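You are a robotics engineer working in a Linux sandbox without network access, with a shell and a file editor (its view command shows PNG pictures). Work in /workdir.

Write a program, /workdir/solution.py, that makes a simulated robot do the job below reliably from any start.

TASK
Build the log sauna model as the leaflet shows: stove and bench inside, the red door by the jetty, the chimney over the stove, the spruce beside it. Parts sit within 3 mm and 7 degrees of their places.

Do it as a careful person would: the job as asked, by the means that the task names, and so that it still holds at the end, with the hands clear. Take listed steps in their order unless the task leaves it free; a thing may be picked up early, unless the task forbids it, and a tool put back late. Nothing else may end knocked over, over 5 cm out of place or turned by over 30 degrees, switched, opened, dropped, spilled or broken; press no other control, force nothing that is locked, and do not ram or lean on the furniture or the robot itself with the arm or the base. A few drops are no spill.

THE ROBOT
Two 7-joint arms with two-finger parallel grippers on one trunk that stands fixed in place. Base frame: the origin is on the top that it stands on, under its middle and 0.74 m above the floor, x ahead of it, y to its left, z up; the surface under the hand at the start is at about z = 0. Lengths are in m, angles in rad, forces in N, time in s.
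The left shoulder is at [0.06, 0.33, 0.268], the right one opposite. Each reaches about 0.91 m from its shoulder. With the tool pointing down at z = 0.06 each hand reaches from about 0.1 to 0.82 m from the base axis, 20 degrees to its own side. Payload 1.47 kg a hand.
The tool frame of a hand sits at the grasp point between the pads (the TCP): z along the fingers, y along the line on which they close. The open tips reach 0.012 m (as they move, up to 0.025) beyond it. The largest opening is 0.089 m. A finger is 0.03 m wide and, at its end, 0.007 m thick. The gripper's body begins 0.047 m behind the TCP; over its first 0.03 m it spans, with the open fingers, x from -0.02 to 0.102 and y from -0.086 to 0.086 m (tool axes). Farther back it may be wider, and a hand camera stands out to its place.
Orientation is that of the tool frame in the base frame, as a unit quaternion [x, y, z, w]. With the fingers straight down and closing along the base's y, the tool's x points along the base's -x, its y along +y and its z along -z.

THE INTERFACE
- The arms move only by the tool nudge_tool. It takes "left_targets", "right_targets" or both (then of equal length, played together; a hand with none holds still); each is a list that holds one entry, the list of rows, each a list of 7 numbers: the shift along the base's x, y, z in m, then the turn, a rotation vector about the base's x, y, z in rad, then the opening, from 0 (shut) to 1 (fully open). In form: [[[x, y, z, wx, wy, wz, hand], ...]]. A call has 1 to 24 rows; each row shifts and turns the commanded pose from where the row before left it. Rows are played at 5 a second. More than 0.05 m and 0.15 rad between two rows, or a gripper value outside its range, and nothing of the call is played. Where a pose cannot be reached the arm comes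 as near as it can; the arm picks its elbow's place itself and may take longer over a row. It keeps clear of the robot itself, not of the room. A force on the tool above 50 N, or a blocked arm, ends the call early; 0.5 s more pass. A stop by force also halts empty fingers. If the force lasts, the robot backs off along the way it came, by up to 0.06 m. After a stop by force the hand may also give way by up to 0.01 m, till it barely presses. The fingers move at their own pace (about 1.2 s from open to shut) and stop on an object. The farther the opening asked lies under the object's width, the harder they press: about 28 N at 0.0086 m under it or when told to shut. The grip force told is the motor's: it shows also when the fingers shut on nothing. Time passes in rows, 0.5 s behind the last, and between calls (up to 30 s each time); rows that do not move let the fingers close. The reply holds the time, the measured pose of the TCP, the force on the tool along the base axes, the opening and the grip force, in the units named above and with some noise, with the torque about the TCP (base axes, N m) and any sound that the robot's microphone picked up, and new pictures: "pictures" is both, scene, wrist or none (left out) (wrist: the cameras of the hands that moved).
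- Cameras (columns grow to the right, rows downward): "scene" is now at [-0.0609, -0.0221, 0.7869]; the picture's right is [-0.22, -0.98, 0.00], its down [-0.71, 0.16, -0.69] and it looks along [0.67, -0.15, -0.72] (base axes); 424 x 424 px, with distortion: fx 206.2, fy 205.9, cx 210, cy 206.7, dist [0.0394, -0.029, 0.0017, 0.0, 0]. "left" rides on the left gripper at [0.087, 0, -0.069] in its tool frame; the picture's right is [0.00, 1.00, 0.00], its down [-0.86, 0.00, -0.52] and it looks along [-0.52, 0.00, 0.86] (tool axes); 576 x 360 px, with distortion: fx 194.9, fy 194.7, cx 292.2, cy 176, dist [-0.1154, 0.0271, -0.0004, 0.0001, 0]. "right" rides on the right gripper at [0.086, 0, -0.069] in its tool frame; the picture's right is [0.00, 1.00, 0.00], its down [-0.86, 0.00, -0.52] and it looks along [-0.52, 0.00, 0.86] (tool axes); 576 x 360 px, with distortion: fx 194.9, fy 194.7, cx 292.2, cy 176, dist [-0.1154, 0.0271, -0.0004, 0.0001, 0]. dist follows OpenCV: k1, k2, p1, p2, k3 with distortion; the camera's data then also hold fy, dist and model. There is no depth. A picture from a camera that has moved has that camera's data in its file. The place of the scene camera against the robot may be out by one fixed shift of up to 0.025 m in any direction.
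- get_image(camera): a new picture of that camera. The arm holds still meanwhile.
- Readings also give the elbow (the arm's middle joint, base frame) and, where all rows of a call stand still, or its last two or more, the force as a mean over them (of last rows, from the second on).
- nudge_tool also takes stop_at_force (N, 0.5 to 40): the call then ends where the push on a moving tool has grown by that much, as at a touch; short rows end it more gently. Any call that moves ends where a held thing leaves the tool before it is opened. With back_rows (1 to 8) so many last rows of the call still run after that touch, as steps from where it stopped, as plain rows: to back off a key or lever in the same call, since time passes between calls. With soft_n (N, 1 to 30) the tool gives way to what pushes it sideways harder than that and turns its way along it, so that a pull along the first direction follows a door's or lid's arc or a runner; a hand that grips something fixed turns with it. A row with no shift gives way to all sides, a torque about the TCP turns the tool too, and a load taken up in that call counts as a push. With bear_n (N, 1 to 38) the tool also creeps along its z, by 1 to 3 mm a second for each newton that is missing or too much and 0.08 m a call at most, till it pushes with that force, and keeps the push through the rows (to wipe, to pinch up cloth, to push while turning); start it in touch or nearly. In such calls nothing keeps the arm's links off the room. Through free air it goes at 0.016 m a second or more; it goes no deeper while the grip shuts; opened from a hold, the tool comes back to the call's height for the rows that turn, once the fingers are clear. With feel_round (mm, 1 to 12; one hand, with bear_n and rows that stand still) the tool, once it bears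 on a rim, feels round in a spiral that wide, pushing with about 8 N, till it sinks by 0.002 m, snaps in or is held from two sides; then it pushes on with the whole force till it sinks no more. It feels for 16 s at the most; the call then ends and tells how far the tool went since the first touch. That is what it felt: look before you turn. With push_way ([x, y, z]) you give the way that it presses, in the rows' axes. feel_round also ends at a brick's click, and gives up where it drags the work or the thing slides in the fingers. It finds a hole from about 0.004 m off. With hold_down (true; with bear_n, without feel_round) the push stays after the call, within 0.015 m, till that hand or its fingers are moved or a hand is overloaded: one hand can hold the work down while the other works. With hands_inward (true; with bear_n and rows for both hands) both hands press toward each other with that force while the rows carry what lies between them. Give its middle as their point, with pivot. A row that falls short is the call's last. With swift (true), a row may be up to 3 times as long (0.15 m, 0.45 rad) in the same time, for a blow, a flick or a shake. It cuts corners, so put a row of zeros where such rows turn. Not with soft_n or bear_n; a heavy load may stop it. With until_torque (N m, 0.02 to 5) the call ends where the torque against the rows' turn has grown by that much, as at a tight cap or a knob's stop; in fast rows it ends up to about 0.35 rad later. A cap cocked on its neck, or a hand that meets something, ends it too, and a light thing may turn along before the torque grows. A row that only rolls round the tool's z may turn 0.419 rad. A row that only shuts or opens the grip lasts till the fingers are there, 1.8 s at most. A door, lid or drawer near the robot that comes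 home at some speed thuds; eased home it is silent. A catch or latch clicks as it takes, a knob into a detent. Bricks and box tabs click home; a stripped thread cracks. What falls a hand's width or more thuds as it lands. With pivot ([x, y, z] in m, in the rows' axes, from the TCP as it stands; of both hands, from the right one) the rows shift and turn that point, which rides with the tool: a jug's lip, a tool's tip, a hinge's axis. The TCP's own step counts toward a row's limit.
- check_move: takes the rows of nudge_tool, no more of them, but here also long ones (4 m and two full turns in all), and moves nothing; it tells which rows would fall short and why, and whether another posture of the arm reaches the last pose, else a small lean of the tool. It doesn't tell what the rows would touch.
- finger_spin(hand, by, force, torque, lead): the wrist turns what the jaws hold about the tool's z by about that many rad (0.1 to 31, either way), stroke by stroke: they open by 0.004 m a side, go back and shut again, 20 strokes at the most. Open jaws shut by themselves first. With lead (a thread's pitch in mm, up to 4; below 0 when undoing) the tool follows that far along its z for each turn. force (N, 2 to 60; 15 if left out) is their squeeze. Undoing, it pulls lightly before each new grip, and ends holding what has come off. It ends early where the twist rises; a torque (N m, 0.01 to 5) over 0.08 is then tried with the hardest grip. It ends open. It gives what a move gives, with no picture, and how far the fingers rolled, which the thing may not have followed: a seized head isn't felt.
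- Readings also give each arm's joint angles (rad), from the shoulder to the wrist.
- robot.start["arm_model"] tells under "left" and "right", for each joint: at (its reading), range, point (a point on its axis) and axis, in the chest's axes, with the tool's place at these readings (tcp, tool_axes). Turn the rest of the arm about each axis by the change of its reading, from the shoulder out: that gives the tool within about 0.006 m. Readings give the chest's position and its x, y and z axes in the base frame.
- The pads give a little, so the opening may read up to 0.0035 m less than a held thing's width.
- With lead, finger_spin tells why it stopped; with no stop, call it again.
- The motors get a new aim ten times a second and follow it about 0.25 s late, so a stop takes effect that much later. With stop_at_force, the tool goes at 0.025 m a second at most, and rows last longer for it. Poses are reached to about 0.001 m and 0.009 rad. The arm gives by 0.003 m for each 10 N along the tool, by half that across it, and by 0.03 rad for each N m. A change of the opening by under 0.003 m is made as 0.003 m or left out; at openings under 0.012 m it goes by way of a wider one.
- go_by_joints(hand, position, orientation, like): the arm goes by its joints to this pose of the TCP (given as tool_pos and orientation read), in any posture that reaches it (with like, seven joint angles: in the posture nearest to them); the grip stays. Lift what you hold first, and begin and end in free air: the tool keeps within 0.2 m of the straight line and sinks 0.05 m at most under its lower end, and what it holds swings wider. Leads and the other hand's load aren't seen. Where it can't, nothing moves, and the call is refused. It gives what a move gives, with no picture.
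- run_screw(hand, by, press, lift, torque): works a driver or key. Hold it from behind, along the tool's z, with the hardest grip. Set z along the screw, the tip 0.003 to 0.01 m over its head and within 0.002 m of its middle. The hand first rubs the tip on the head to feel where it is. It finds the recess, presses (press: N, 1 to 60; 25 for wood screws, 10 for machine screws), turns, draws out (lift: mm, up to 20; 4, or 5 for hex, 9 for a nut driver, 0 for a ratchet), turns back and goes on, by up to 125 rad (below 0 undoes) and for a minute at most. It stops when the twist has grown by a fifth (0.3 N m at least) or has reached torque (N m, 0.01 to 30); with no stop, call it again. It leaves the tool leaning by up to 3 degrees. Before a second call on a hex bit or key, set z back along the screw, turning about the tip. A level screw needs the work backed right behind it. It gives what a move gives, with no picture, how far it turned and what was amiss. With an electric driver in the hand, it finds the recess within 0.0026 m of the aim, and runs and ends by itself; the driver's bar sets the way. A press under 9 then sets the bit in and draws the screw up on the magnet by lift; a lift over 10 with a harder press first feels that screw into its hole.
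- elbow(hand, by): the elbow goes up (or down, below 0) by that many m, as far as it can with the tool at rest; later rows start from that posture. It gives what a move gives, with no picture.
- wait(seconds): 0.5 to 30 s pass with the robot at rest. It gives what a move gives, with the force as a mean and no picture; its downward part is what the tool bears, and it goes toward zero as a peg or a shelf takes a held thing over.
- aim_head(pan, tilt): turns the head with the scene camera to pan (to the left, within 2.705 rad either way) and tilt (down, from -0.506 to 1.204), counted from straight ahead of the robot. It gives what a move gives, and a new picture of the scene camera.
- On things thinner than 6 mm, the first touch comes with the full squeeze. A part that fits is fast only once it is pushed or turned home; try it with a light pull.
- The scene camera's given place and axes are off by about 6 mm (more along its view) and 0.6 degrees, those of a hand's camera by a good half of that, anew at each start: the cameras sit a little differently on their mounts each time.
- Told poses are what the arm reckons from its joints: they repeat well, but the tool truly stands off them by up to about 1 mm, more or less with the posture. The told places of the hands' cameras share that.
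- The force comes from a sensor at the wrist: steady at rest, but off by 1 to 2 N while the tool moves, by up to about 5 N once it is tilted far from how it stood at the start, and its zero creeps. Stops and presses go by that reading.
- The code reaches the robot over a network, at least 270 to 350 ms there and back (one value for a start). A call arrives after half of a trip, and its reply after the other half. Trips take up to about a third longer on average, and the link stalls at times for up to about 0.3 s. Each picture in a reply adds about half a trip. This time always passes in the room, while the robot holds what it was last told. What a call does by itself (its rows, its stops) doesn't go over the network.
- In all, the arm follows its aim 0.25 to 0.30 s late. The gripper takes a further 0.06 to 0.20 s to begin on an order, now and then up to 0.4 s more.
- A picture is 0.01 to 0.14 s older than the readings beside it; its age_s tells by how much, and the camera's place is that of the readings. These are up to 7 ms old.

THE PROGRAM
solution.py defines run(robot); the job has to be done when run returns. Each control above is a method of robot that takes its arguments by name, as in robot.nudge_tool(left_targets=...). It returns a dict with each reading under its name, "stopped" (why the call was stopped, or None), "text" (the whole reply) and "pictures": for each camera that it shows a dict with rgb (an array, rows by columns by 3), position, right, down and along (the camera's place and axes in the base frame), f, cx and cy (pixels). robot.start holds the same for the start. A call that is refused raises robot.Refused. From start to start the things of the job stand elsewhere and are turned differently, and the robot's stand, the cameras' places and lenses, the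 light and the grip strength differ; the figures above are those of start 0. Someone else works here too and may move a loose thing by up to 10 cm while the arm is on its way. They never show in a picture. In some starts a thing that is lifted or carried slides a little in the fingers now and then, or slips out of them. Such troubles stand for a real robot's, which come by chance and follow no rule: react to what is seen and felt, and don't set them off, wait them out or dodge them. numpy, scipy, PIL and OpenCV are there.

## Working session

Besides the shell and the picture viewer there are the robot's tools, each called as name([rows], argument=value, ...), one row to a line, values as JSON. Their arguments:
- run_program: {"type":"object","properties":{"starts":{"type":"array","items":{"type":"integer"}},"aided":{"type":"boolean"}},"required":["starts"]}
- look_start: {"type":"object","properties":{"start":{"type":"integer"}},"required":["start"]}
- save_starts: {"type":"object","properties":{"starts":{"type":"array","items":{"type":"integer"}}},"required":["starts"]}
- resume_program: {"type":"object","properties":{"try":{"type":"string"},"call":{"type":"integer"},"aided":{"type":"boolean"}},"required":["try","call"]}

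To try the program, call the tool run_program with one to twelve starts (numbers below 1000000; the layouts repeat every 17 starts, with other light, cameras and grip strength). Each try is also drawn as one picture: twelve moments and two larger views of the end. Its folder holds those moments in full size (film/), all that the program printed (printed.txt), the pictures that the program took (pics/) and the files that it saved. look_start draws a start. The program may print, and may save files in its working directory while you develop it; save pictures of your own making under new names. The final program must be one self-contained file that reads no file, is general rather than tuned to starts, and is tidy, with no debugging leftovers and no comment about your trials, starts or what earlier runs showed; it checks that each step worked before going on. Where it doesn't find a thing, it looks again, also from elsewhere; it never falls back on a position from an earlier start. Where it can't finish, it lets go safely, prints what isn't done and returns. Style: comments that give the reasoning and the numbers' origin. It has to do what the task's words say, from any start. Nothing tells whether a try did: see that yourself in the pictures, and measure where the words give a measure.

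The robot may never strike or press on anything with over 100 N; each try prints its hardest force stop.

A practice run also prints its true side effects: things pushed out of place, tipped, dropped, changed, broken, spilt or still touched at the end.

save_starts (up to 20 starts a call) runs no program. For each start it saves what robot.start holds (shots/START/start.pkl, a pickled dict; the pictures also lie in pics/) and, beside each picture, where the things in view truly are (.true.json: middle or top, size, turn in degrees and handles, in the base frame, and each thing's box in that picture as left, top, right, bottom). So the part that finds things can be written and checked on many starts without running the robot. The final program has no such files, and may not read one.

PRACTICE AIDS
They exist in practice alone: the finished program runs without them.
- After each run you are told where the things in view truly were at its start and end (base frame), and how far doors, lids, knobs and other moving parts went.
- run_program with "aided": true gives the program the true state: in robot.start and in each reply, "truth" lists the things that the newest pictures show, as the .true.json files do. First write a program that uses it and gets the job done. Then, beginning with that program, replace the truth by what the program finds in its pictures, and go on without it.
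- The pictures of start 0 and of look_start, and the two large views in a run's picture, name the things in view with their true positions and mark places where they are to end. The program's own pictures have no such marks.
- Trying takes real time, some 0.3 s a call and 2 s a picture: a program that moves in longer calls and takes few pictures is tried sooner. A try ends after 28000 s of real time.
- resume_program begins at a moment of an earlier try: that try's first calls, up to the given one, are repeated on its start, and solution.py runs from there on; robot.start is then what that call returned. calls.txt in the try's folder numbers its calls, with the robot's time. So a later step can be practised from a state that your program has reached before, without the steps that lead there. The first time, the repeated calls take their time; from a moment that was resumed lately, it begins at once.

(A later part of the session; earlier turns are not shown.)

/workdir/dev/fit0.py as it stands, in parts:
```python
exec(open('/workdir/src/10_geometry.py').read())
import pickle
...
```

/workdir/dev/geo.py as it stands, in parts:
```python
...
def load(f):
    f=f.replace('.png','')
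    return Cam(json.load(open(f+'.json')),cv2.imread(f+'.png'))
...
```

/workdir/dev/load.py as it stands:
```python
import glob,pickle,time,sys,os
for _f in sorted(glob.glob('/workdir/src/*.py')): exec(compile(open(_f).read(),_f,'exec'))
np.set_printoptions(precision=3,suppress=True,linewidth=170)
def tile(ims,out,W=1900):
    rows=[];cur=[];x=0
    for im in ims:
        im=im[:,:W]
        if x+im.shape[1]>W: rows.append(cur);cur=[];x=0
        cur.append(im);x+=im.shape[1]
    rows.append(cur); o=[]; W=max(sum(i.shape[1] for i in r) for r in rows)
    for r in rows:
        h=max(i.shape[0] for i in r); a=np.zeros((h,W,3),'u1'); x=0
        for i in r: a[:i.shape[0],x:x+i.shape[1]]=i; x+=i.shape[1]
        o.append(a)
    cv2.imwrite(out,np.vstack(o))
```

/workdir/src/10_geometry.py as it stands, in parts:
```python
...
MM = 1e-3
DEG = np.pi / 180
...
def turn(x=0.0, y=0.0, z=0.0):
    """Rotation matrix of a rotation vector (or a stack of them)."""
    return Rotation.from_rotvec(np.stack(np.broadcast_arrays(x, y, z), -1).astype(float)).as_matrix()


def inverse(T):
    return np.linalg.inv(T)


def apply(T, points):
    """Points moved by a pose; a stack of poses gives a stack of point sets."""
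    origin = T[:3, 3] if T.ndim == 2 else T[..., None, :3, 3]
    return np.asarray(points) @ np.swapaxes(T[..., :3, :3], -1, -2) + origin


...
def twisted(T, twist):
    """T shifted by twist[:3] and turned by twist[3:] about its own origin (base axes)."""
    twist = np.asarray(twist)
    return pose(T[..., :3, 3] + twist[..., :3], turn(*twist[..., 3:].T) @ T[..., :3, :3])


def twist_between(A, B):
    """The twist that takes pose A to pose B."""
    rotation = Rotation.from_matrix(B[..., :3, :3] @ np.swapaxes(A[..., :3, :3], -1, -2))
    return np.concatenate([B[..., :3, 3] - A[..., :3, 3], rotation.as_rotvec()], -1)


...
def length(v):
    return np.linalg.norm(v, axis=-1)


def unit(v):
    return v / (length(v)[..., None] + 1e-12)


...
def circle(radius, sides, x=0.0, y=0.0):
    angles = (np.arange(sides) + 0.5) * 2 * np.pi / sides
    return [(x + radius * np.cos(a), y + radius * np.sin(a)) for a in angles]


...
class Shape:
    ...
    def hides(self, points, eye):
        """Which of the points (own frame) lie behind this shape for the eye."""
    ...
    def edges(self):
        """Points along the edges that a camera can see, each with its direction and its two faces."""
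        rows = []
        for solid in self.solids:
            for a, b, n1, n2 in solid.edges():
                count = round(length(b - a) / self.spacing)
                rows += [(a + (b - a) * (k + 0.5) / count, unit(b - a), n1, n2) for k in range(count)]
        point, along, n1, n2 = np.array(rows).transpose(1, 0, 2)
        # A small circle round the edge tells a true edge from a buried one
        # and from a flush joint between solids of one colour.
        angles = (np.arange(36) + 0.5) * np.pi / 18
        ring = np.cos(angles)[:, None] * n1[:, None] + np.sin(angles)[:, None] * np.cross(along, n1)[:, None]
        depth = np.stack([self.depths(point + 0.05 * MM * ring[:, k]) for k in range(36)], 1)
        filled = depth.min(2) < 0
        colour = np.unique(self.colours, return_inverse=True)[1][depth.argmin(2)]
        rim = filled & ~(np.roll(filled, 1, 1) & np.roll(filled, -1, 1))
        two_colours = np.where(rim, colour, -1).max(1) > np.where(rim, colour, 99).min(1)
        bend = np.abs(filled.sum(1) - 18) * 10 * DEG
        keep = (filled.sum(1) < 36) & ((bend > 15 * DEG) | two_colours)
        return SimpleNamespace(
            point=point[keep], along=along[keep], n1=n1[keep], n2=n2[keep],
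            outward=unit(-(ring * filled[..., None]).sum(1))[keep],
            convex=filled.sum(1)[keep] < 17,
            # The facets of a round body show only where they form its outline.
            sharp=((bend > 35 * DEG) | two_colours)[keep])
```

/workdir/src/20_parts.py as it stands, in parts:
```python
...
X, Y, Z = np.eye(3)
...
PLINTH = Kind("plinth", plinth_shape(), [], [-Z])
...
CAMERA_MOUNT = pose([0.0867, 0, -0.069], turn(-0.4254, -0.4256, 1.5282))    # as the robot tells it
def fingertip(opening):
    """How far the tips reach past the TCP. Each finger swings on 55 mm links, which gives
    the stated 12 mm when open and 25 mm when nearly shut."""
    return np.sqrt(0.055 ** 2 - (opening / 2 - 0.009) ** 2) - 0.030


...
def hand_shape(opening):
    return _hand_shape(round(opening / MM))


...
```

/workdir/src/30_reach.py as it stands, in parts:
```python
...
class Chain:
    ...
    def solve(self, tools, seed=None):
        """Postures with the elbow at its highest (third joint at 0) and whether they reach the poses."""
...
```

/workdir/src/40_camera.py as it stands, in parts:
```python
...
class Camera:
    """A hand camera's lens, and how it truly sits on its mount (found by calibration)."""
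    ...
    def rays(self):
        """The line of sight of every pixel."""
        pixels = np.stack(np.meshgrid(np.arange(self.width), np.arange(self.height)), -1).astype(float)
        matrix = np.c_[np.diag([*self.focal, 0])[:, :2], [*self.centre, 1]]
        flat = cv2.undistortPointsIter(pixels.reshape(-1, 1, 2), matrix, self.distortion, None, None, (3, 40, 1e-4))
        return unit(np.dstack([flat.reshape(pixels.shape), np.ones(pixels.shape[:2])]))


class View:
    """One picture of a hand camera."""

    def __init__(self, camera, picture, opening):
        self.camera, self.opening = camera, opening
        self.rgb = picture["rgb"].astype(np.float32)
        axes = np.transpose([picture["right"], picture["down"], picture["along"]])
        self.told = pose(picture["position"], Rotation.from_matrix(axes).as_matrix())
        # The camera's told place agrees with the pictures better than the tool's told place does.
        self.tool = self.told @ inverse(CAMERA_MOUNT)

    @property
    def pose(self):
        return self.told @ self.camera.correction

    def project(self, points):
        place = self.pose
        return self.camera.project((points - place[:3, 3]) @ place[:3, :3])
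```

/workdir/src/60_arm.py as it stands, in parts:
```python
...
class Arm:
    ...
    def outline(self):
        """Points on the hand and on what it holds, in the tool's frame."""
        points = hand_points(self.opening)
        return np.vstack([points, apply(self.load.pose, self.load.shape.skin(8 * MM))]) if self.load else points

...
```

View /workdir/v/a.png

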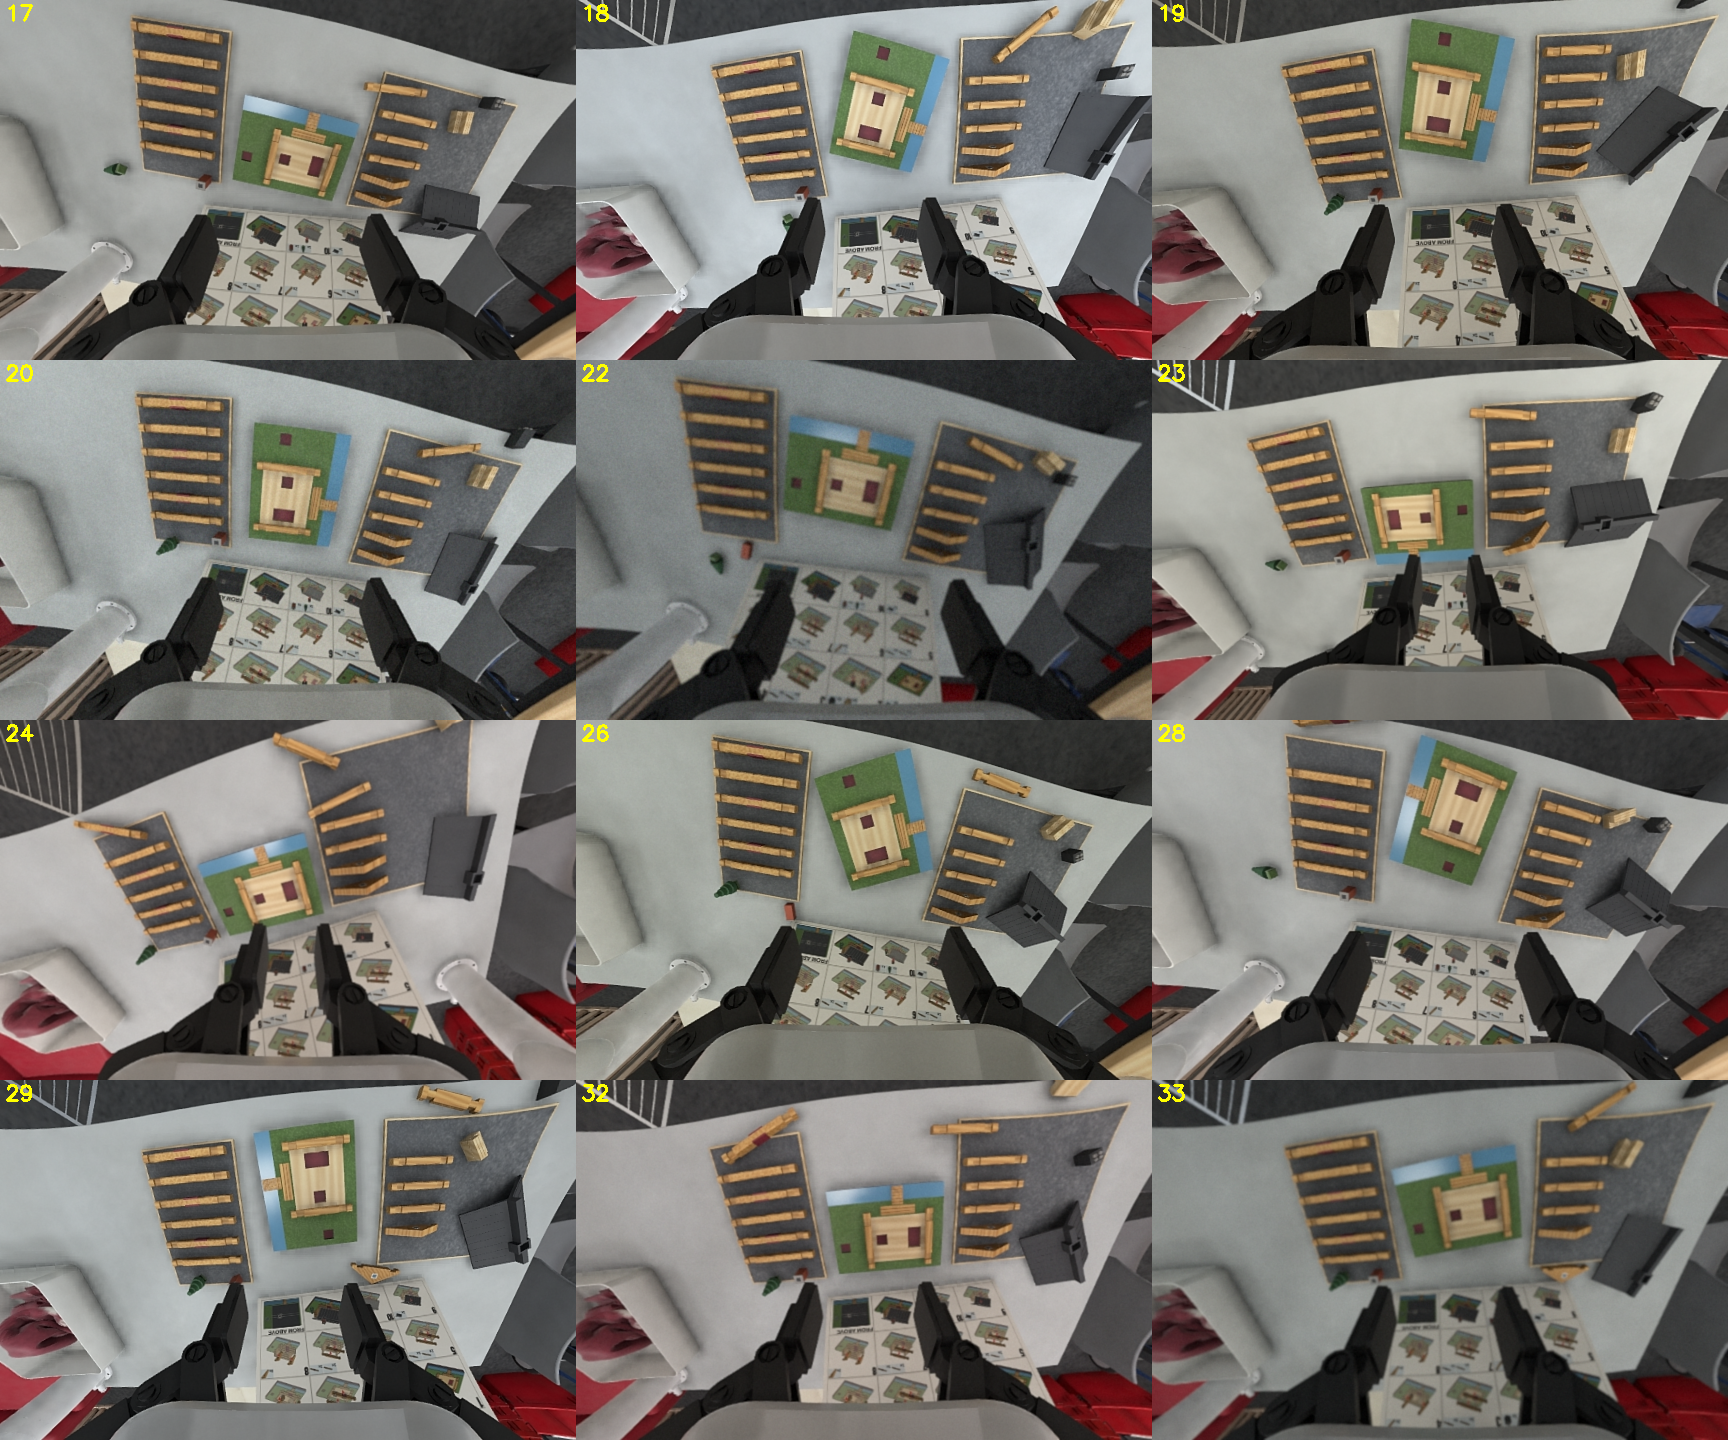

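```bash
cd /workdir && python3 - <<'E'
import pickle,cv2,numpy as np
d=pickle.load(open('runs/009_start12/snaps.pkl','rb'))['snaps']
ims=[]
for i in (4,6):
    im=d[i]['pic']['rgb'][190:335,180:420,::-1].astype('f4')/255
    ims.append(cv2.resize((np.clip(im*1.5,0,1)**0.55*255).astype('u1'),None,fx=6,fy=6,interpolation=cv2.INTER_CUBIC)); print(d[i]['r']['left_opening'])
cv2.imwrite('v/a.png',np.vstack(ims))
E
```

```text
0.0295
0.06
```

View /workdir/v/a.png

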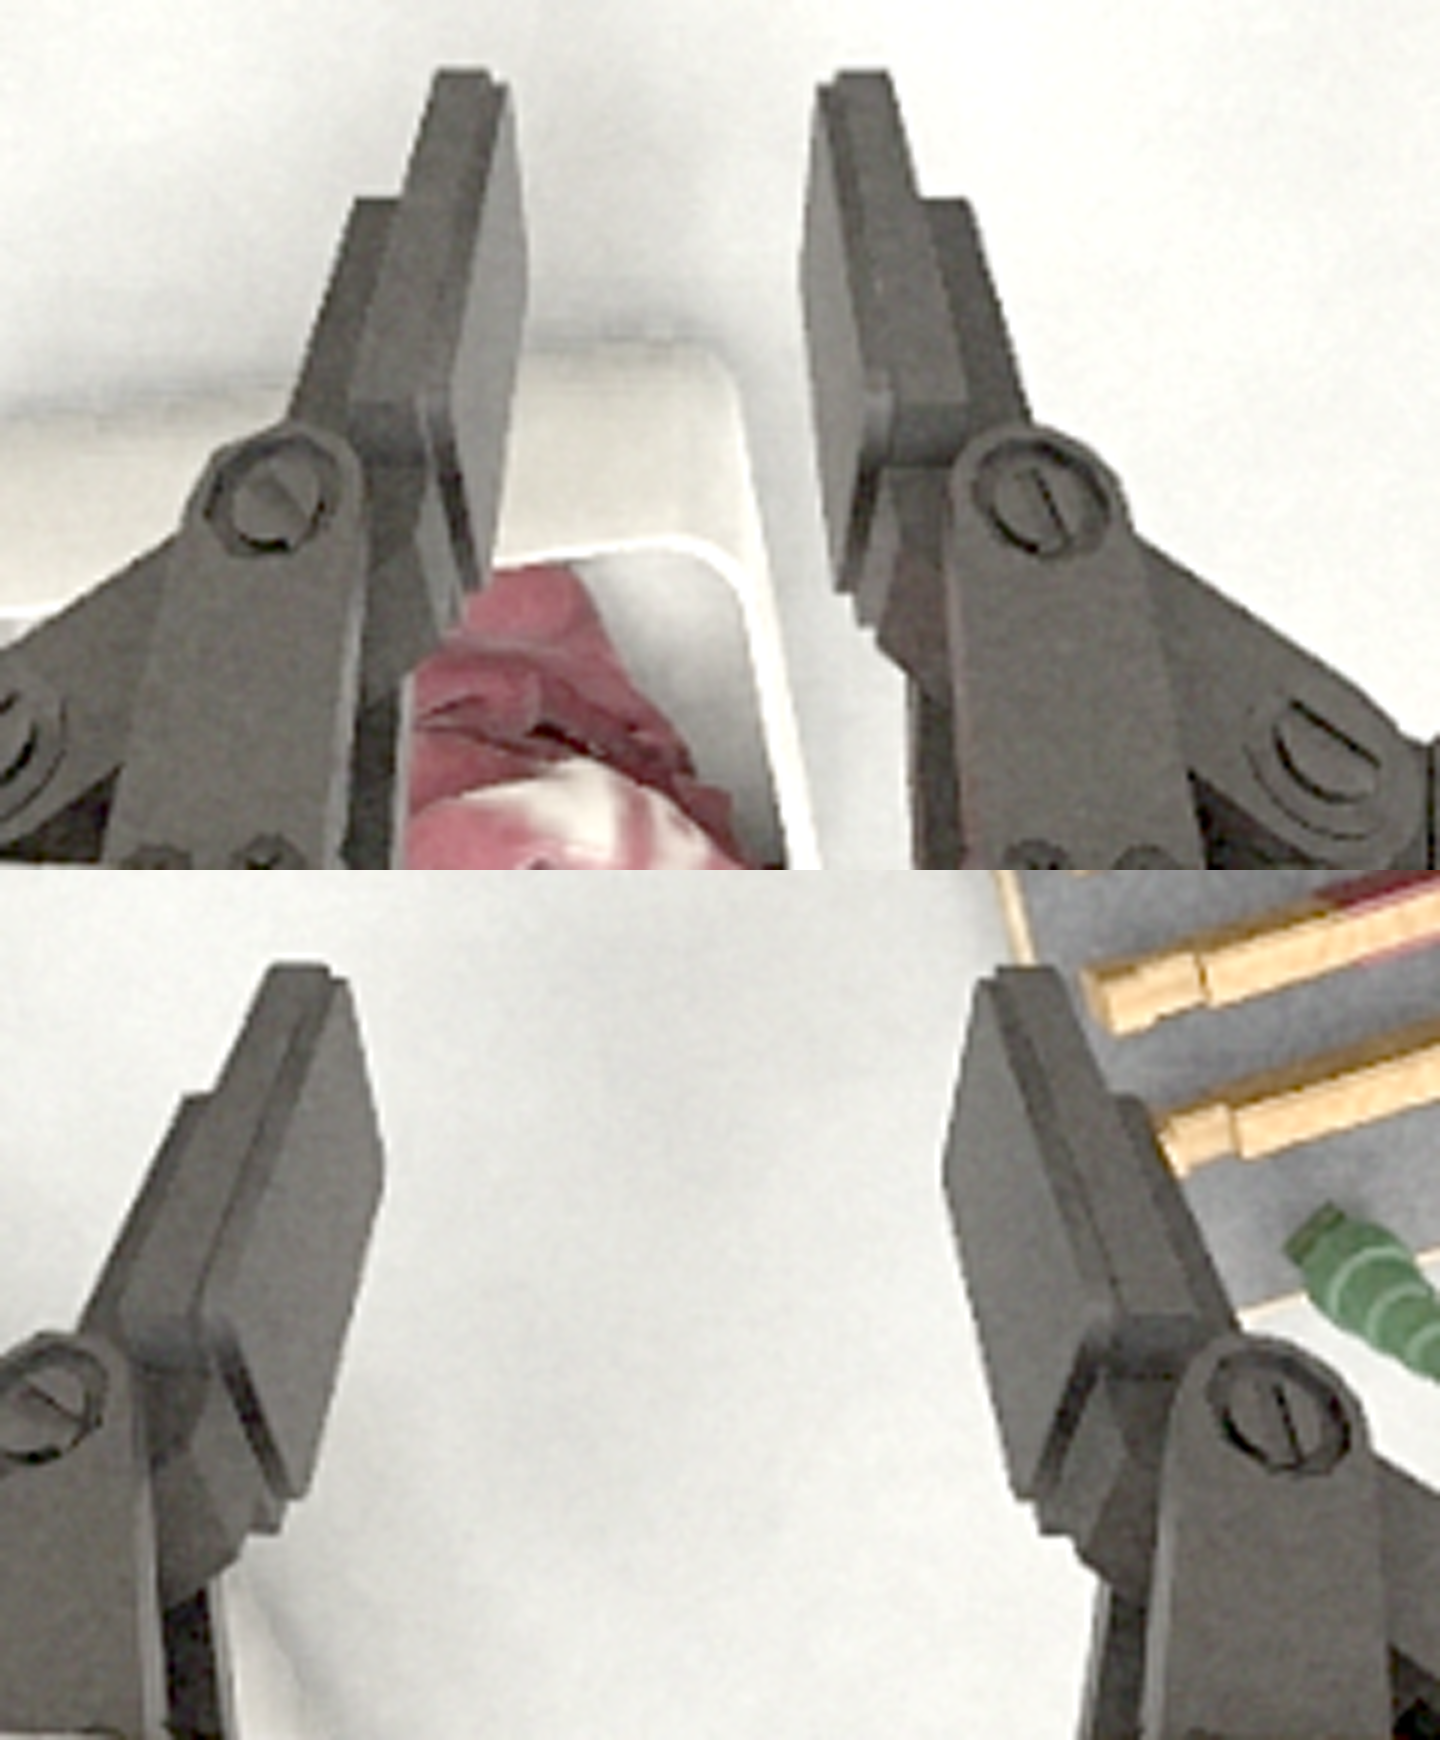

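```bash
cd /workdir && python3 - <<'E'
s=open('src/40_camera.py').read()
i=s.index('class View:')
s=s[:i]+'''class View:
    """One picture of a hand camera."""

    def __init__(self, camera, picture, opening):
        self.camera, self.opening = camera, opening
        self.rgb = picture["rgb"].astype(np.float32)
        axes = np.transpose([picture["right"], picture["down"], picture["along"]])
        self.told = pose(picture["position"], Rotation.from_matrix(axes).as_matrix())
        # The camera's told place agrees with the pictures better than the tool's told place does.
        self.tool = self.told @ inverse(CAMERA_MOUNT)

    @property
    def pose(self):
        return self.told @ self.camera.correction

    def project(self, points):
        place = self.pose
        return self.camera.project((points - place[:3, 3]) @ place[:3, :3])

    def read(self, image, pixels):
        """An image's values at the nearest pixels; beyond the picture, those of its border."""
        column, row = np.moveaxis(np.rint(pixels).astype(int), -1, 0)
        return image[np.clip(row, 0, self.camera.height - 1), np.clip(column, 0, self.camera.width - 1)]

    @property
    def open_pixels(self):
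        return self.camera.past_the_hand(round(self.opening / MM), self.camera.correction.round(4).tobytes())


'''
s=s.replace('''class View:''','''    @functools.lru_cache(maxsize=16)
    def past_the_hand(self, opening_mm, correction):
        """The pixels that look past the hand itself, less a rim of 3 pixels."""
        eye = inverse(CAMERA_MOUNT @ np.frombuffer(correction).reshape(4, 4))
        hand = np.zeros((self.height, self.width), np.uint8)
        for solid in hand_shape(opening_mm * MM).solids:
            points = apply(eye, solid.corners)
            if solid.colour == "finger":
                cv2.fillConvexPoly(hand, cv2.convexHull(np.rint(self.project(points)).astype(np.int32)), 1)
        # The front edge of the gripper's body cuts off the foot of the picture.
        hand[int(self.project(apply(eye, [0.022, 0, -0.050]))[1]):] = 1
        return cv2.erode(1 - hand, np.ones((7, 7)), borderValue=0) > 0


class View:''').replace('''.astype(float)
        matrix''','''.astype(float)
        matrix''').replace("np.ones(pixels.shape[:2])]))\n\n\n    @functools.lru","np.ones(pixels.shape[:2])]))\n\n    @functools.lru")
open('src/40_camera.py','w').write(s)
s=open('src/10_geometry.py').read()
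s=s.replace('sharp=((bend > 35 * DEG) | two_colours)[keep])','sharp=((bend > 55 * DEG) | two_colours)[keep])').replace("# The facets of a round body show only where they form its outline.","# Chamfers and the facets of a round body show only where they form the outline.")
open('src/10_geometry.py','w').write(s)
E
cat > src/45_fit.py <<'E'
# ---------------------------------------------------------------------------
# Exact poses from edges
# ---------------------------------------------------------------------------

class Thing:
    """Something on the table, or in a hand: its pose is then in that hand's tool frame."""

    def __init__(self, kind, place, held=False):
        self.kind, self.shape, self.pose, self.held = kind, kind.shape, place, held

    @property
    def middle(self):
        return apply(self.pose, self.shape.middle)

    def frame(self, view):
        """From the frame that the pose is given in to the camera's."""
        return inverse(view.pose) @ view.tool if self.held else inverse(view.pose)

    def seen_from(self, view):
        return self.frame(view) @ self.pose


def unhidden(view, points, things):
    """Which of the points (camera frame) are in the picture and behind neither the hand nor these things."""
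    seen = view.read(view.open_pixels, view.camera.project(points))
    for thing in things:
        if seen.any():
            back = inverse(thing.seen_from(view))
            seen[seen] = ~thing.shape.hides(apply(back, points[seen]), back[:3, 3])
    return seen


def visible_edges(view, thing, others):
    """Numbers of the thing's edge points that should show in the picture."""
    edges, place = thing.shape.edges, thing.seen_from(view)
    sight = inverse(place)[:3, 3] - edges.point
    front1, front2 = (sight * edges.n1).sum(1) > 0, (sight * edges.n2).sum(1) > 0
    chosen = np.flatnonzero(edges.sharp & (front1 | front2) | edges.convex & (front1 != front2))
    points = apply(place, edges.point[chosen] + 0.15 * MM * edges.outward[chosen])
    return chosen[unhidden(view, points, [thing] + [other for other in others if other is not thing])]


def nearest_edges(view, pixels, normals, reach):
    """How far along each normal the picture has an edge (the strongest near one), and a weight for it."""
    steps = np.arange(-reach - 1, reach + 1.01, 0.25)
    profile = 0
    for aside in (-1, 0, 1):
        where = pixels[:, None] + steps[:, None] * normals[:, None] + aside * (normals[:, None, ::-1] * [1, -1])
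        profile = profile + cv2.remap(view.rgb, where.astype(np.float32), None, cv2.INTER_CUBIC) / 3
    slope, steps = length(profile[:, 6:] - profile[:, :-6]), steps[4:-4]
    before, here, after = slope[:, :-2], slope[:, 1:-1], slope[:, 2:]
    merit = here * ((here >= after) & (here > before)) * np.exp(-(steps / reach) ** 2)
    best = np.arange(len(merit)), merit.argmax(1)
    between = 0.125 * (before - after)[best] / np.minimum((before - 2 * here + after)[best], -1e-6)
    # Grain and noise make slopes of up to about 6 grey levels.
    weight = np.clip((here[best] - 6) / 25, 0, 1) * (merit[best] > 0)
    return steps[best[1]] + np.clip(between, -0.25, 0.25), weight


def refine(doubts, views, others=(), camera=None, reaches=(4, 3, 2, 1.5, 1.5)):
    """Move things till their edges lie on those of the pictures (Gauss-Newton, from wide to narrow).

    doubts maps each thing to how far its present pose may be out (a twist's six standard deviations;
    None holds it fast). With camera, that camera's place on its mount is fitted too.
    Returns, for each thing, the share of its visible edges that the pictures bear out."""
    things = list(doubts)
    start = [thing.pose for thing in things]
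    # The mount is stated to be off by a few mm and tenths of a degree.
    spread = [np.full(6, 1e-7) if d is None else d for d in doubts.values()] + [[5 * MM] * 3 + [0.01] * 3]
    stiffness = 1 / np.concatenate(spread) ** 2
    others = things + [other for other in others if other not in doubts]
    for count, reach in enumerate(reaches):
        if count in (0, len(reaches) - 2):
            pairs = [(k, view, visible_edges(view, thing, others)) for k, thing in enumerate(things) for view in views]
        away = [twist_between(before, thing.pose) for before, thing in zip(start, things)]
        away.append(twist_between(np.eye(4), camera.correction) if camera else np.zeros(6))
        normal, right = np.diag(stiffness), -stiffness * np.concatenate(away)
        agreed, shown = np.zeros(len(things)), np.zeros(len(things))
        for k, view, chosen in pairs:
            if len(chosen) < 5:
                continue
            thing, project = things[k], view.camera.project
            place = thing.seen_from(view)
            points = apply(place, thing.shape.edges.point[chosen])
            pixels = project(points)
            gradient = (project(points[:, None] + 1e-5 * np.eye(3)) - pixels[:, None]) / 1e-5
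            tangents = np.einsum("ni,nij->nj", thing.shape.edges.along[chosen] @ place[:3, :3].T, gradient)
            normals = unit(tangents[:, ::-1] * [1, -1])
            offset, weight = nearest_edges(view, pixels, normals, reach)
            agreed[k] += (np.minimum(3 * weight, 1) * (np.abs(offset) < 1)).sum()
            shown[k] += len(chosen)
            # Points nearer than 2 pixels to each other tell no more than one would.
            weight *= np.minimum(length(tangents) * thing.shape.spacing / 2, 1) / (1 + (3 * offset / reach) ** 2)
            pull = np.einsum("nij,nj->ni", gradient, normals)
            turned = thing.frame(view)[:3, :3]
            jacobian = np.c_[pull @ turned, np.cross(points - place[:3, 3], pull) @ turned,
                             -pull, np.cross(pull, points)]
            jacobian[:, 6:] *= view.camera is camera
            unknowns = np.r_[6 * k:6 * k + 6, -6:0]
            normal[np.ix_(unknowns, unknowns)] += jacobian.T @ (jacobian * weight[:, None])
            right[unknowns] += jacobian.T @ (offset * weight)
        *steps, mount_step = np.linalg.solve(normal, right).reshape(-1, 6)
        for thing, step in zip(things, steps):
            thing.pose = twisted(thing.pose, step)
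        if camera:
            camera.correction = camera.correction @ twisted(np.eye(4), mount_step)
    return dict(zip(things, agreed / np.maximum(shown, 1)))


def doubt(across, up, lean, yaw):
    """Standard deviations of a pose, in mm and degrees."""
    return np.array([across * MM, across * MM, up * MM, lean * DEG, lean * DEG, yaw * DEG])


E
cat >> dev/load.py <<'E'
STARTS=(17,18,19,20,22,23,24,26,28,29,32,33)
def data(s,run='010'):
    d=pickle.load(open(f'/workdir/runs/{run}_start{s}/snaps.pkl','rb'))
    cams={h:Camera(d['start']['pictures'][h]) for h in ('left','right')}
    vs=[]
    for x in d['snaps']:
        v=View(cams[x['hand']],x['pic'],x['r'][x['hand']+'_opening']); v.tag=x['tag']; v.hand=x['hand']; v.r=x['r']; vs.append(v)
    return d['start'],cams,vs
def overlay(v,things,sc=2,roi=None,gain=1.2,only=None):
    if roi=='auto':
        uv=np.vstack([v.camera.project(apply(t.seen_from(v),t.shape.corners)) for t in (only or things)]); lo=np.clip(uv.min(0)-8,0,[560,340]).astype(int); hi=np.clip(uv.max(0)+8,lo+10,[575,359]).astype(int)
    elif roi is None: lo,hi=np.array([0,0]),np.array([576,360])
    else: lo,hi=np.array(roi[:2]),np.array(roi[2:])
    im=np.clip(v.rgb[...,::-1]*gain,0,255); im[~v.open_pixels,2]+=40
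    im=cv2.resize(np.clip(im[lo[1]:hi[1],lo[0]:hi[0]],0,255).astype('u1'),None,fx=sc,fy=sc,interpolation=cv2.INTER_CUBIC)
    for t in things:
        i=visible_edges(v,t,things)
        for u in (v.camera.project(apply(t.seen_from(v),t.shape.edges.point[i]))-lo+.5)*sc-.5: cv2.circle(im,tuple(np.round(u*16).astype(int)),int(6+2*min(sc,4)),(255,255,0),-1,cv2.LINE_AA,4)
    return im
def tw(T): return twist_between(np.eye(4),T)*1000
E
cat > dev/t2.py <<'E'
exec(open('/workdir/dev/load.py').read())
out={};ims=[]
for s in STARTS:
    st,cams,vs=data(s)
    t=[t for t in st['truth'] if 'plinth' in t['name']][0]
    P0=pose([*t['centre'][:2],0],turn(z=t['yaw']*DEG))
    for h in ('left','right'):
        V=[v for v in vs if v.hand==h and length(v.pose[:3,3]-P0[:3,3])<0.42]
        if not any(v.tag=='plinth' for v in V): continue
        P=Thing(PLINTH,P0); t0=time.time()
        refine({P:doubt(10,0.3,0.1,3)},V,camera=cams[h],reaches=(12,10,8,6,4))
        r=refine({P:doubt(10,0.3,0.1,3)},V,camera=cams[h],reaches=(4,3,3,2,2,1.5,1.5))
        print(s,h,len(V),tw(cams[h].correction).round(1),(twist_between(P0,P.pose)*1000).round(1),round(r[P],2),round(time.time()-t0,1))
        out[s,h]=cams[h].correction; out[s]=P.pose
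        if h=='right' and len(ims)<6: ims.append(overlay(V[-1],[P],1.6))
pickle.dump(out,open('/workdir/dev/calib.pkl','wb'))
tile(ims,'/workdir/v/a.png')
E
python3 dev/t2.py
```

```text
17 left 5 [ 1.3 -0.5 -0.5 -5.4  1.1 -4.7] [ 0.3  0.7 -0.  -1.1  0.3 -6.9] 0.95 1.4
17 right 6 [ 1.7 -2.2  0.5 -3.6  6.3  4.4] [-0.  -1.2 -0.3 -0.8  1.2 -4.5] 0.94 1.3
18 right 9 [-2.2  2.8  1.2 -4.5  4.2 -1.7] [-1.8  1.1  0.5  0.8  0.7 -6.3] 0.95 1.9
19 right 9 [ 0.8 -0.4  8.2 -5.3  4.3  4.3] [ 1.6  0.5  0.9 -1.2 -0.6 -0.2] 0.94 1.8
20 left 5 [ 0.7 -0.5  3.2 -4.7 -5.5  0.8] [ 1.  -0.6  0.7  0.7 -0.2  8.7] 0.95 0.8
20 right 7 [ 2.  -3.3 -4.5  3.  -6.6  0.7] [-0.4  0.2  0.8  0.6 -2.4 11. ] 0.95 1.0
22 left 5 [ 3.3  1.4  1.9 -2.3 -1.9  0.6] [-0.6  0.4  0.8 -0.3  3.7 -7.4] 0.94 0.7
22 right 7 [ 1.  -3.   3.5 -2.4 -0.4  0.2] [-1.2 -1.6  1.1  1.1  2.5 -7.7] 0.91 0.9
23 right 7 [-0.2  2.6 -6.3 -2.   4.3 -4.4] [-2.1  1.7  2.1 -0.3  2.6 -5. ] 0.92 1.0
24 left 7 [ 1.1 -3.6  2.8 -3.  -3.6 -3.3] [-0.4 -0.1 -0.6 -1.7  1.1  5.3] 0.94 1.1
24 right 4 [-0.2 -2.   4.7 -1.9 -5.4  4.1] [ 1.3 -1.2  0.  -1.6  0.7  7.1] 0.91 0.6
26 right 7 [-1.3  2.2 -4.5 -5.2  2.  -2.1] [-1.5 -0.1  0.6  0.4 -0.5 -3.8] 0.94 1.2
28 right 7 [ 0.8  0.6  0.7 -3.3 -0.7 -4.6] [ 0.   0.4  1.2 -2.7  0.8  3.6] 0.96 1.1
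29 right 9 [-1.4 -1.2 -0.3 -5.2  5.9 -4.2] [ 1.8  1.8  0.2 -0.5 -0.8  4.3] 0.95 1.3
32 right 8 [ 0.2 -0.7  0.8 -3.1  3.5  6. ] [-0.4  0.8 -0.2 -2.4  0.6 -6.8] 0.93 1.4
33 right 9 [-0.7 -0.7  7.3  2.8  4.7 -5.9] [-1.1  1.4  0.5 -1.2  0.8  4.4] 0.9 1.5
```

View /workdir/v/a.png

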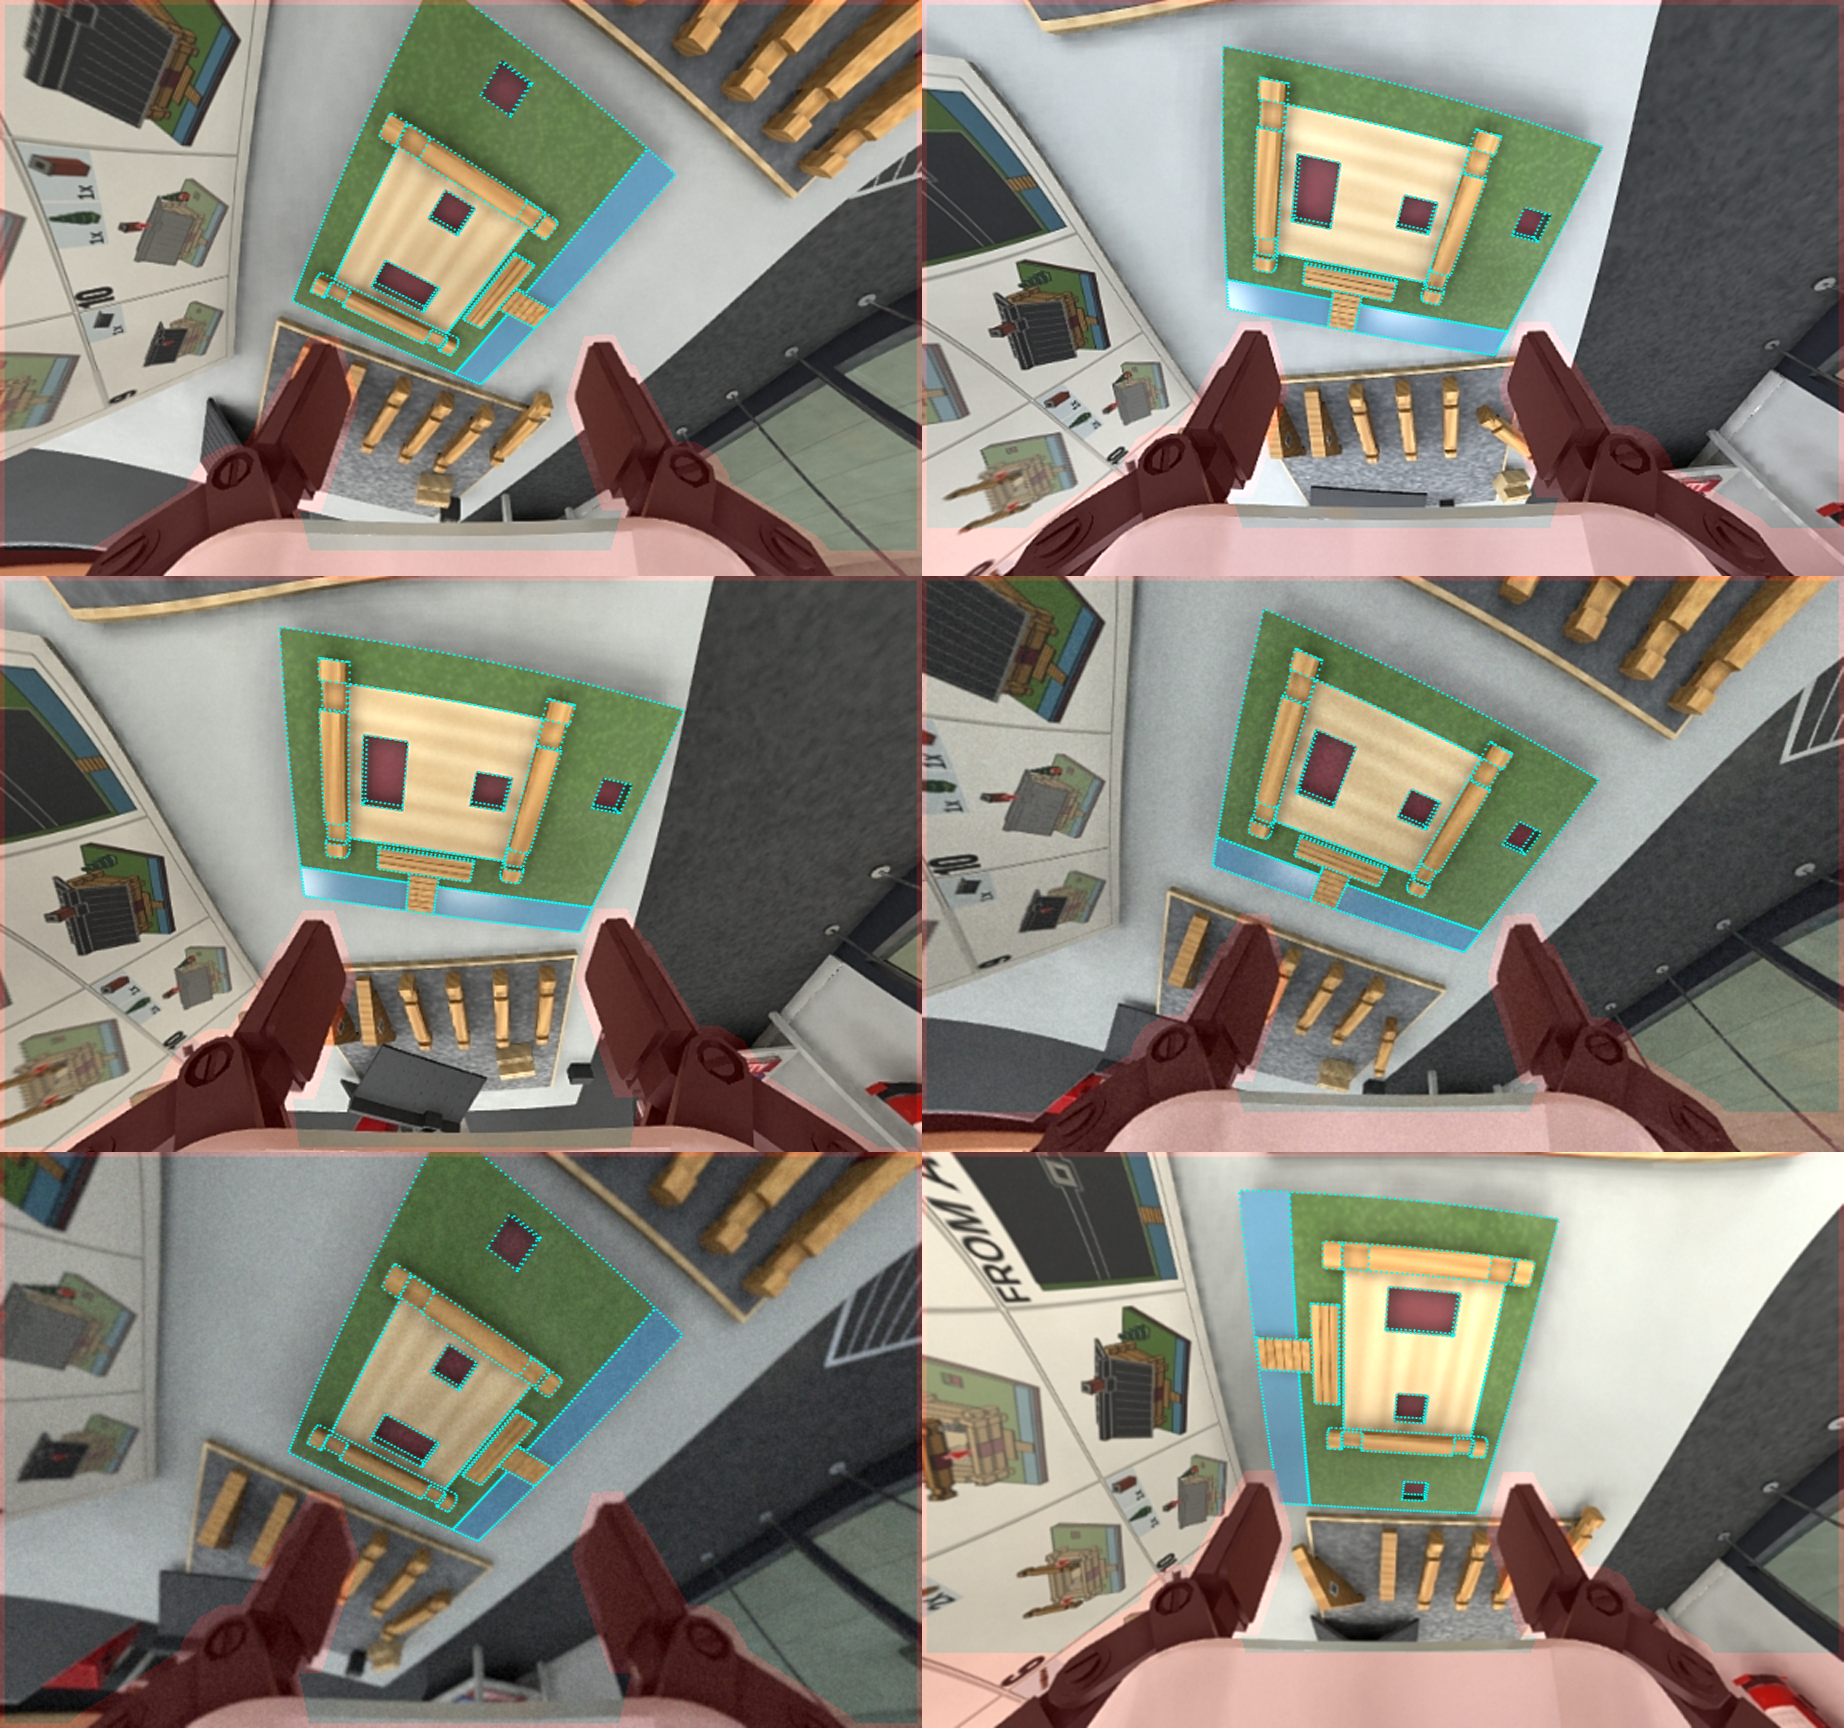

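```bash
cd /workdir && sed -i 's/apply(eye, \[0.022, 0, -0.050\])/apply(eye, [0.026, 0, -0.046])/' src/40_camera.py && cat > dev/t3.py <<'E'
exec(open('/workdir/dev/load.py').read())
from scipy.optimize import least_squares
cal=pickle.load(open('/workdir/dev/calib.pkl','rb'))
par0=dict(px=16,py=7,pz=0,qx=15,qy=0,qz=1,rx=7.5,ry=14,rz=12)
names=list(par0)
def segs(p,w):
    px,py,pz,qx,qy,qz,rx,ry,rz=p
    S=[((px,py,-5),(px,py,-16),5),((px-1,2.5,-pz-1),(px-1,6,-pz-1),3),((-11,qy,-qz),(11,qy,-qz),10),((-qx,qy,-5),(-qx,qy,-33),12),((rx,ry,-rz-3),(rx,ry,-rz-22),9),((rx,ry-1,-rz),(rx,ry-3,-rz),2)]
    P=[];A=[];I=[]
    for s in (1,-1):
        for k,(a,b,n) in enumerate(S):
            a,b=[(np.array(x)*MM+[0,w/2,fingertip(w)])*[1,s,1] for x in (a,b)]
            P.append(np.linspace(a,b,n));A.append(np.tile(unit(b-a),(n,1)));I+= [k]*n
    return np.vstack(P),np.vstack(A),np.array(I)
C=[]
for s in STARTS:
    st,cams,vs=data(s)
    for h in cams:
        if (s,h) in cal:
            cams[h].correction=cal[s,h]; C.append((s,h,cams[h],[v for v in vs if v.hand==h][:8]))
def proj(cam,x,P): return cam.project(apply(inverse(CAMERA_MOUNT@twisted(np.eye(4),np.r_[x[:3]*MM,x[3:]*1e-3])@cam.correction),P))
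def proj(cam,x,P): return cam.project(apply(inverse(CAMERA_MOUNT@cam.correction),apply(pose([0,0,0.01])@twisted(np.eye(4),x*1e-3)@pose([0,0,-0.01]),P)))
p=np.array(list(par0.values()),float); X=np.zeros((len(C),6))
for reach in (5,4,3,2,1.5):
    obs=[]
    for (s,h,cam,V),x in zip(C,X):
        o=[]
        for v in V:
            P,A,I=segs(p,v.opening); uv=proj(cam,x,P); n=unit((proj(cam,x,P+1e-5*A)-uv)[:,::-1]*[1,-1])
            off,w=nearest_edges(v,uv,n,reach)
            a=v.read(v.rgb,uv+3*n).mean(1);b=v.read(v.rgb,uv-3*n).mean(1)
            w=w*(np.maximum(a,b)>90)
            o.append((v.opening,uv+n*off[:,None],n,w))
        obs.append(o)
    def res(y):
        r=[]
        cache={}
        for (s,h,cam,V),x,o in zip(C,y[9:].reshape(-1,6),obs):
            for w_,uv,n,w in o:
                if w_ not in cache: cache[w_]=segs(y[:9],w_)[0]
            P=np.vstack([cache[k[0]] for k in o])
            r.append(((proj(cam,x,P)-np.vstack([k[1] for k in o]))*np.vstack([k[2] for k in o])).sum(1)*np.concatenate([k[3] for k in o]))
            r.append(x*[.5,.5,.5,.15,.15,.15])
        return np.concatenate(r+[(y[:9]-list(par0.values()))*0.3])
    r=least_squares(res,np.r_[p,X.ravel()],loss='cauchy',f_scale=reach/4,max_nfev=4); p=r.x[:9]; X=r.x[9:].reshape(-1,6)
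    print(reach,dict(zip(names,p.round(2))),np.median(abs(r.fun[r.fun!=0])))
for c,x in zip(C,X): print(c[0],c[1],x.round(2))
print(X.mean(0),X.std(0))
E
python3 dev/t3.py
```

```text
5 {'px': np.float64(16.01), 'py': np.float64(6.84), 'pz': np.float64(-0.08), 'qx': np.float64(14.54), 'qy': np.float64(0.22), 'qz': np.float64(0.73), 'rx': np.float64(8.12), 'ry': np.float64(13.87), 'rz': np.float64(11.4)} 0.2217084640564977
4 {'px': np.float64(16.04), 'py': np.float64(6.86), 'pz': np.float64(0.03), 'qx': np.float64(14.47), 'qy': np.float64(0.08), 'qz': np.float64(0.95), 'rx': np.float64(7.99), 'ry': np.float64(13.83), 'rz': np.float64(11.17)} 0.13148437859225895
3 {'px': np.float64(16.08), 'py': np.float64(6.83), 'pz': np.float64(0.02), 'qx': np.float64(14.46), 'qy': np.float64(0.08), 'qz': np.float64(0.93), 'rx': np.float64(8.03), 'ry': np.float64(13.81), 'rz': np.float64(11.15)} 0.1277297838543231
2 {'px': np.float64(16.1), 'py': np.float64(6.84), 'pz': np.float64(0.03), 'qx': np.float64(14.46), 'qy': np.float64(0.09), 'qz': np.float64(0.93), 'rx': np.float64(8.01), 'ry': np.float64(13.83), 'rz': np.float64(11.14)} 0.12023010909214998
1.5 {'px': np.float64(16.09), 'py': np.float64(6.84), 'pz': np.float64(0.04), 'qx': np.float64(14.47), 'qy': np.float64(0.09), 'qz': np.float64(0.93), 'rx': np.float64(8.0), 'ry': np.float64(13.83), 'rz': np.float64(11.15)} 0.11957895471230577
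17 left [-0.11  0.2   0.72  1.28  0.35 -0.2 ]
17 right [ 0.25  0.18  1.05  0.37 -1.32 -0.88]
18 right [-0.01  0.06  0.05 -0.22  0.18  0.91]
19 right [ 0.24  0.12 -0.1  -0.34 -4.04 -1.32]
20 left [ 0.02  0.35 -0.33  2.54 -3.06  0.48]
20 right [-0.24  0.28  0.06  0.08 -0.47  0.27]
22 left [-0.01  0.24 -0.52  2.66 -3.69 -0.27]
22 right [-0.09  0.54 -0.69  0.73 -1.61  1.19]
23 right [-0.01  0.16 -1.61 -0.33 -1.56 -0.92]
24 left [ 0.07  0.12  1.2   1.82 -5.04  3.26]
24 right [ 0.16  0.05  0.43 -0.04 -0.29 -0.17]
26 right [ 0.04  0.18 -0.1  -0.73  0.21 -0.57]
28 right [-0.07  0.18 -0.45  0.59  0.48  0.28]
29 right [ 0.22  0.05  0.44 -0.4   0.18  0.43]
32 right [ 0.04  0.16  1.11  0.47 -2.25  0.5 ]
33 right [-0.07  0.23 -0.09 -0.19  0.27 -1.24]
[ 0.027  0.195  0.072  0.518 -1.353  0.109] [0.131 0.119 0.719 1.014 1.734 1.087]
```

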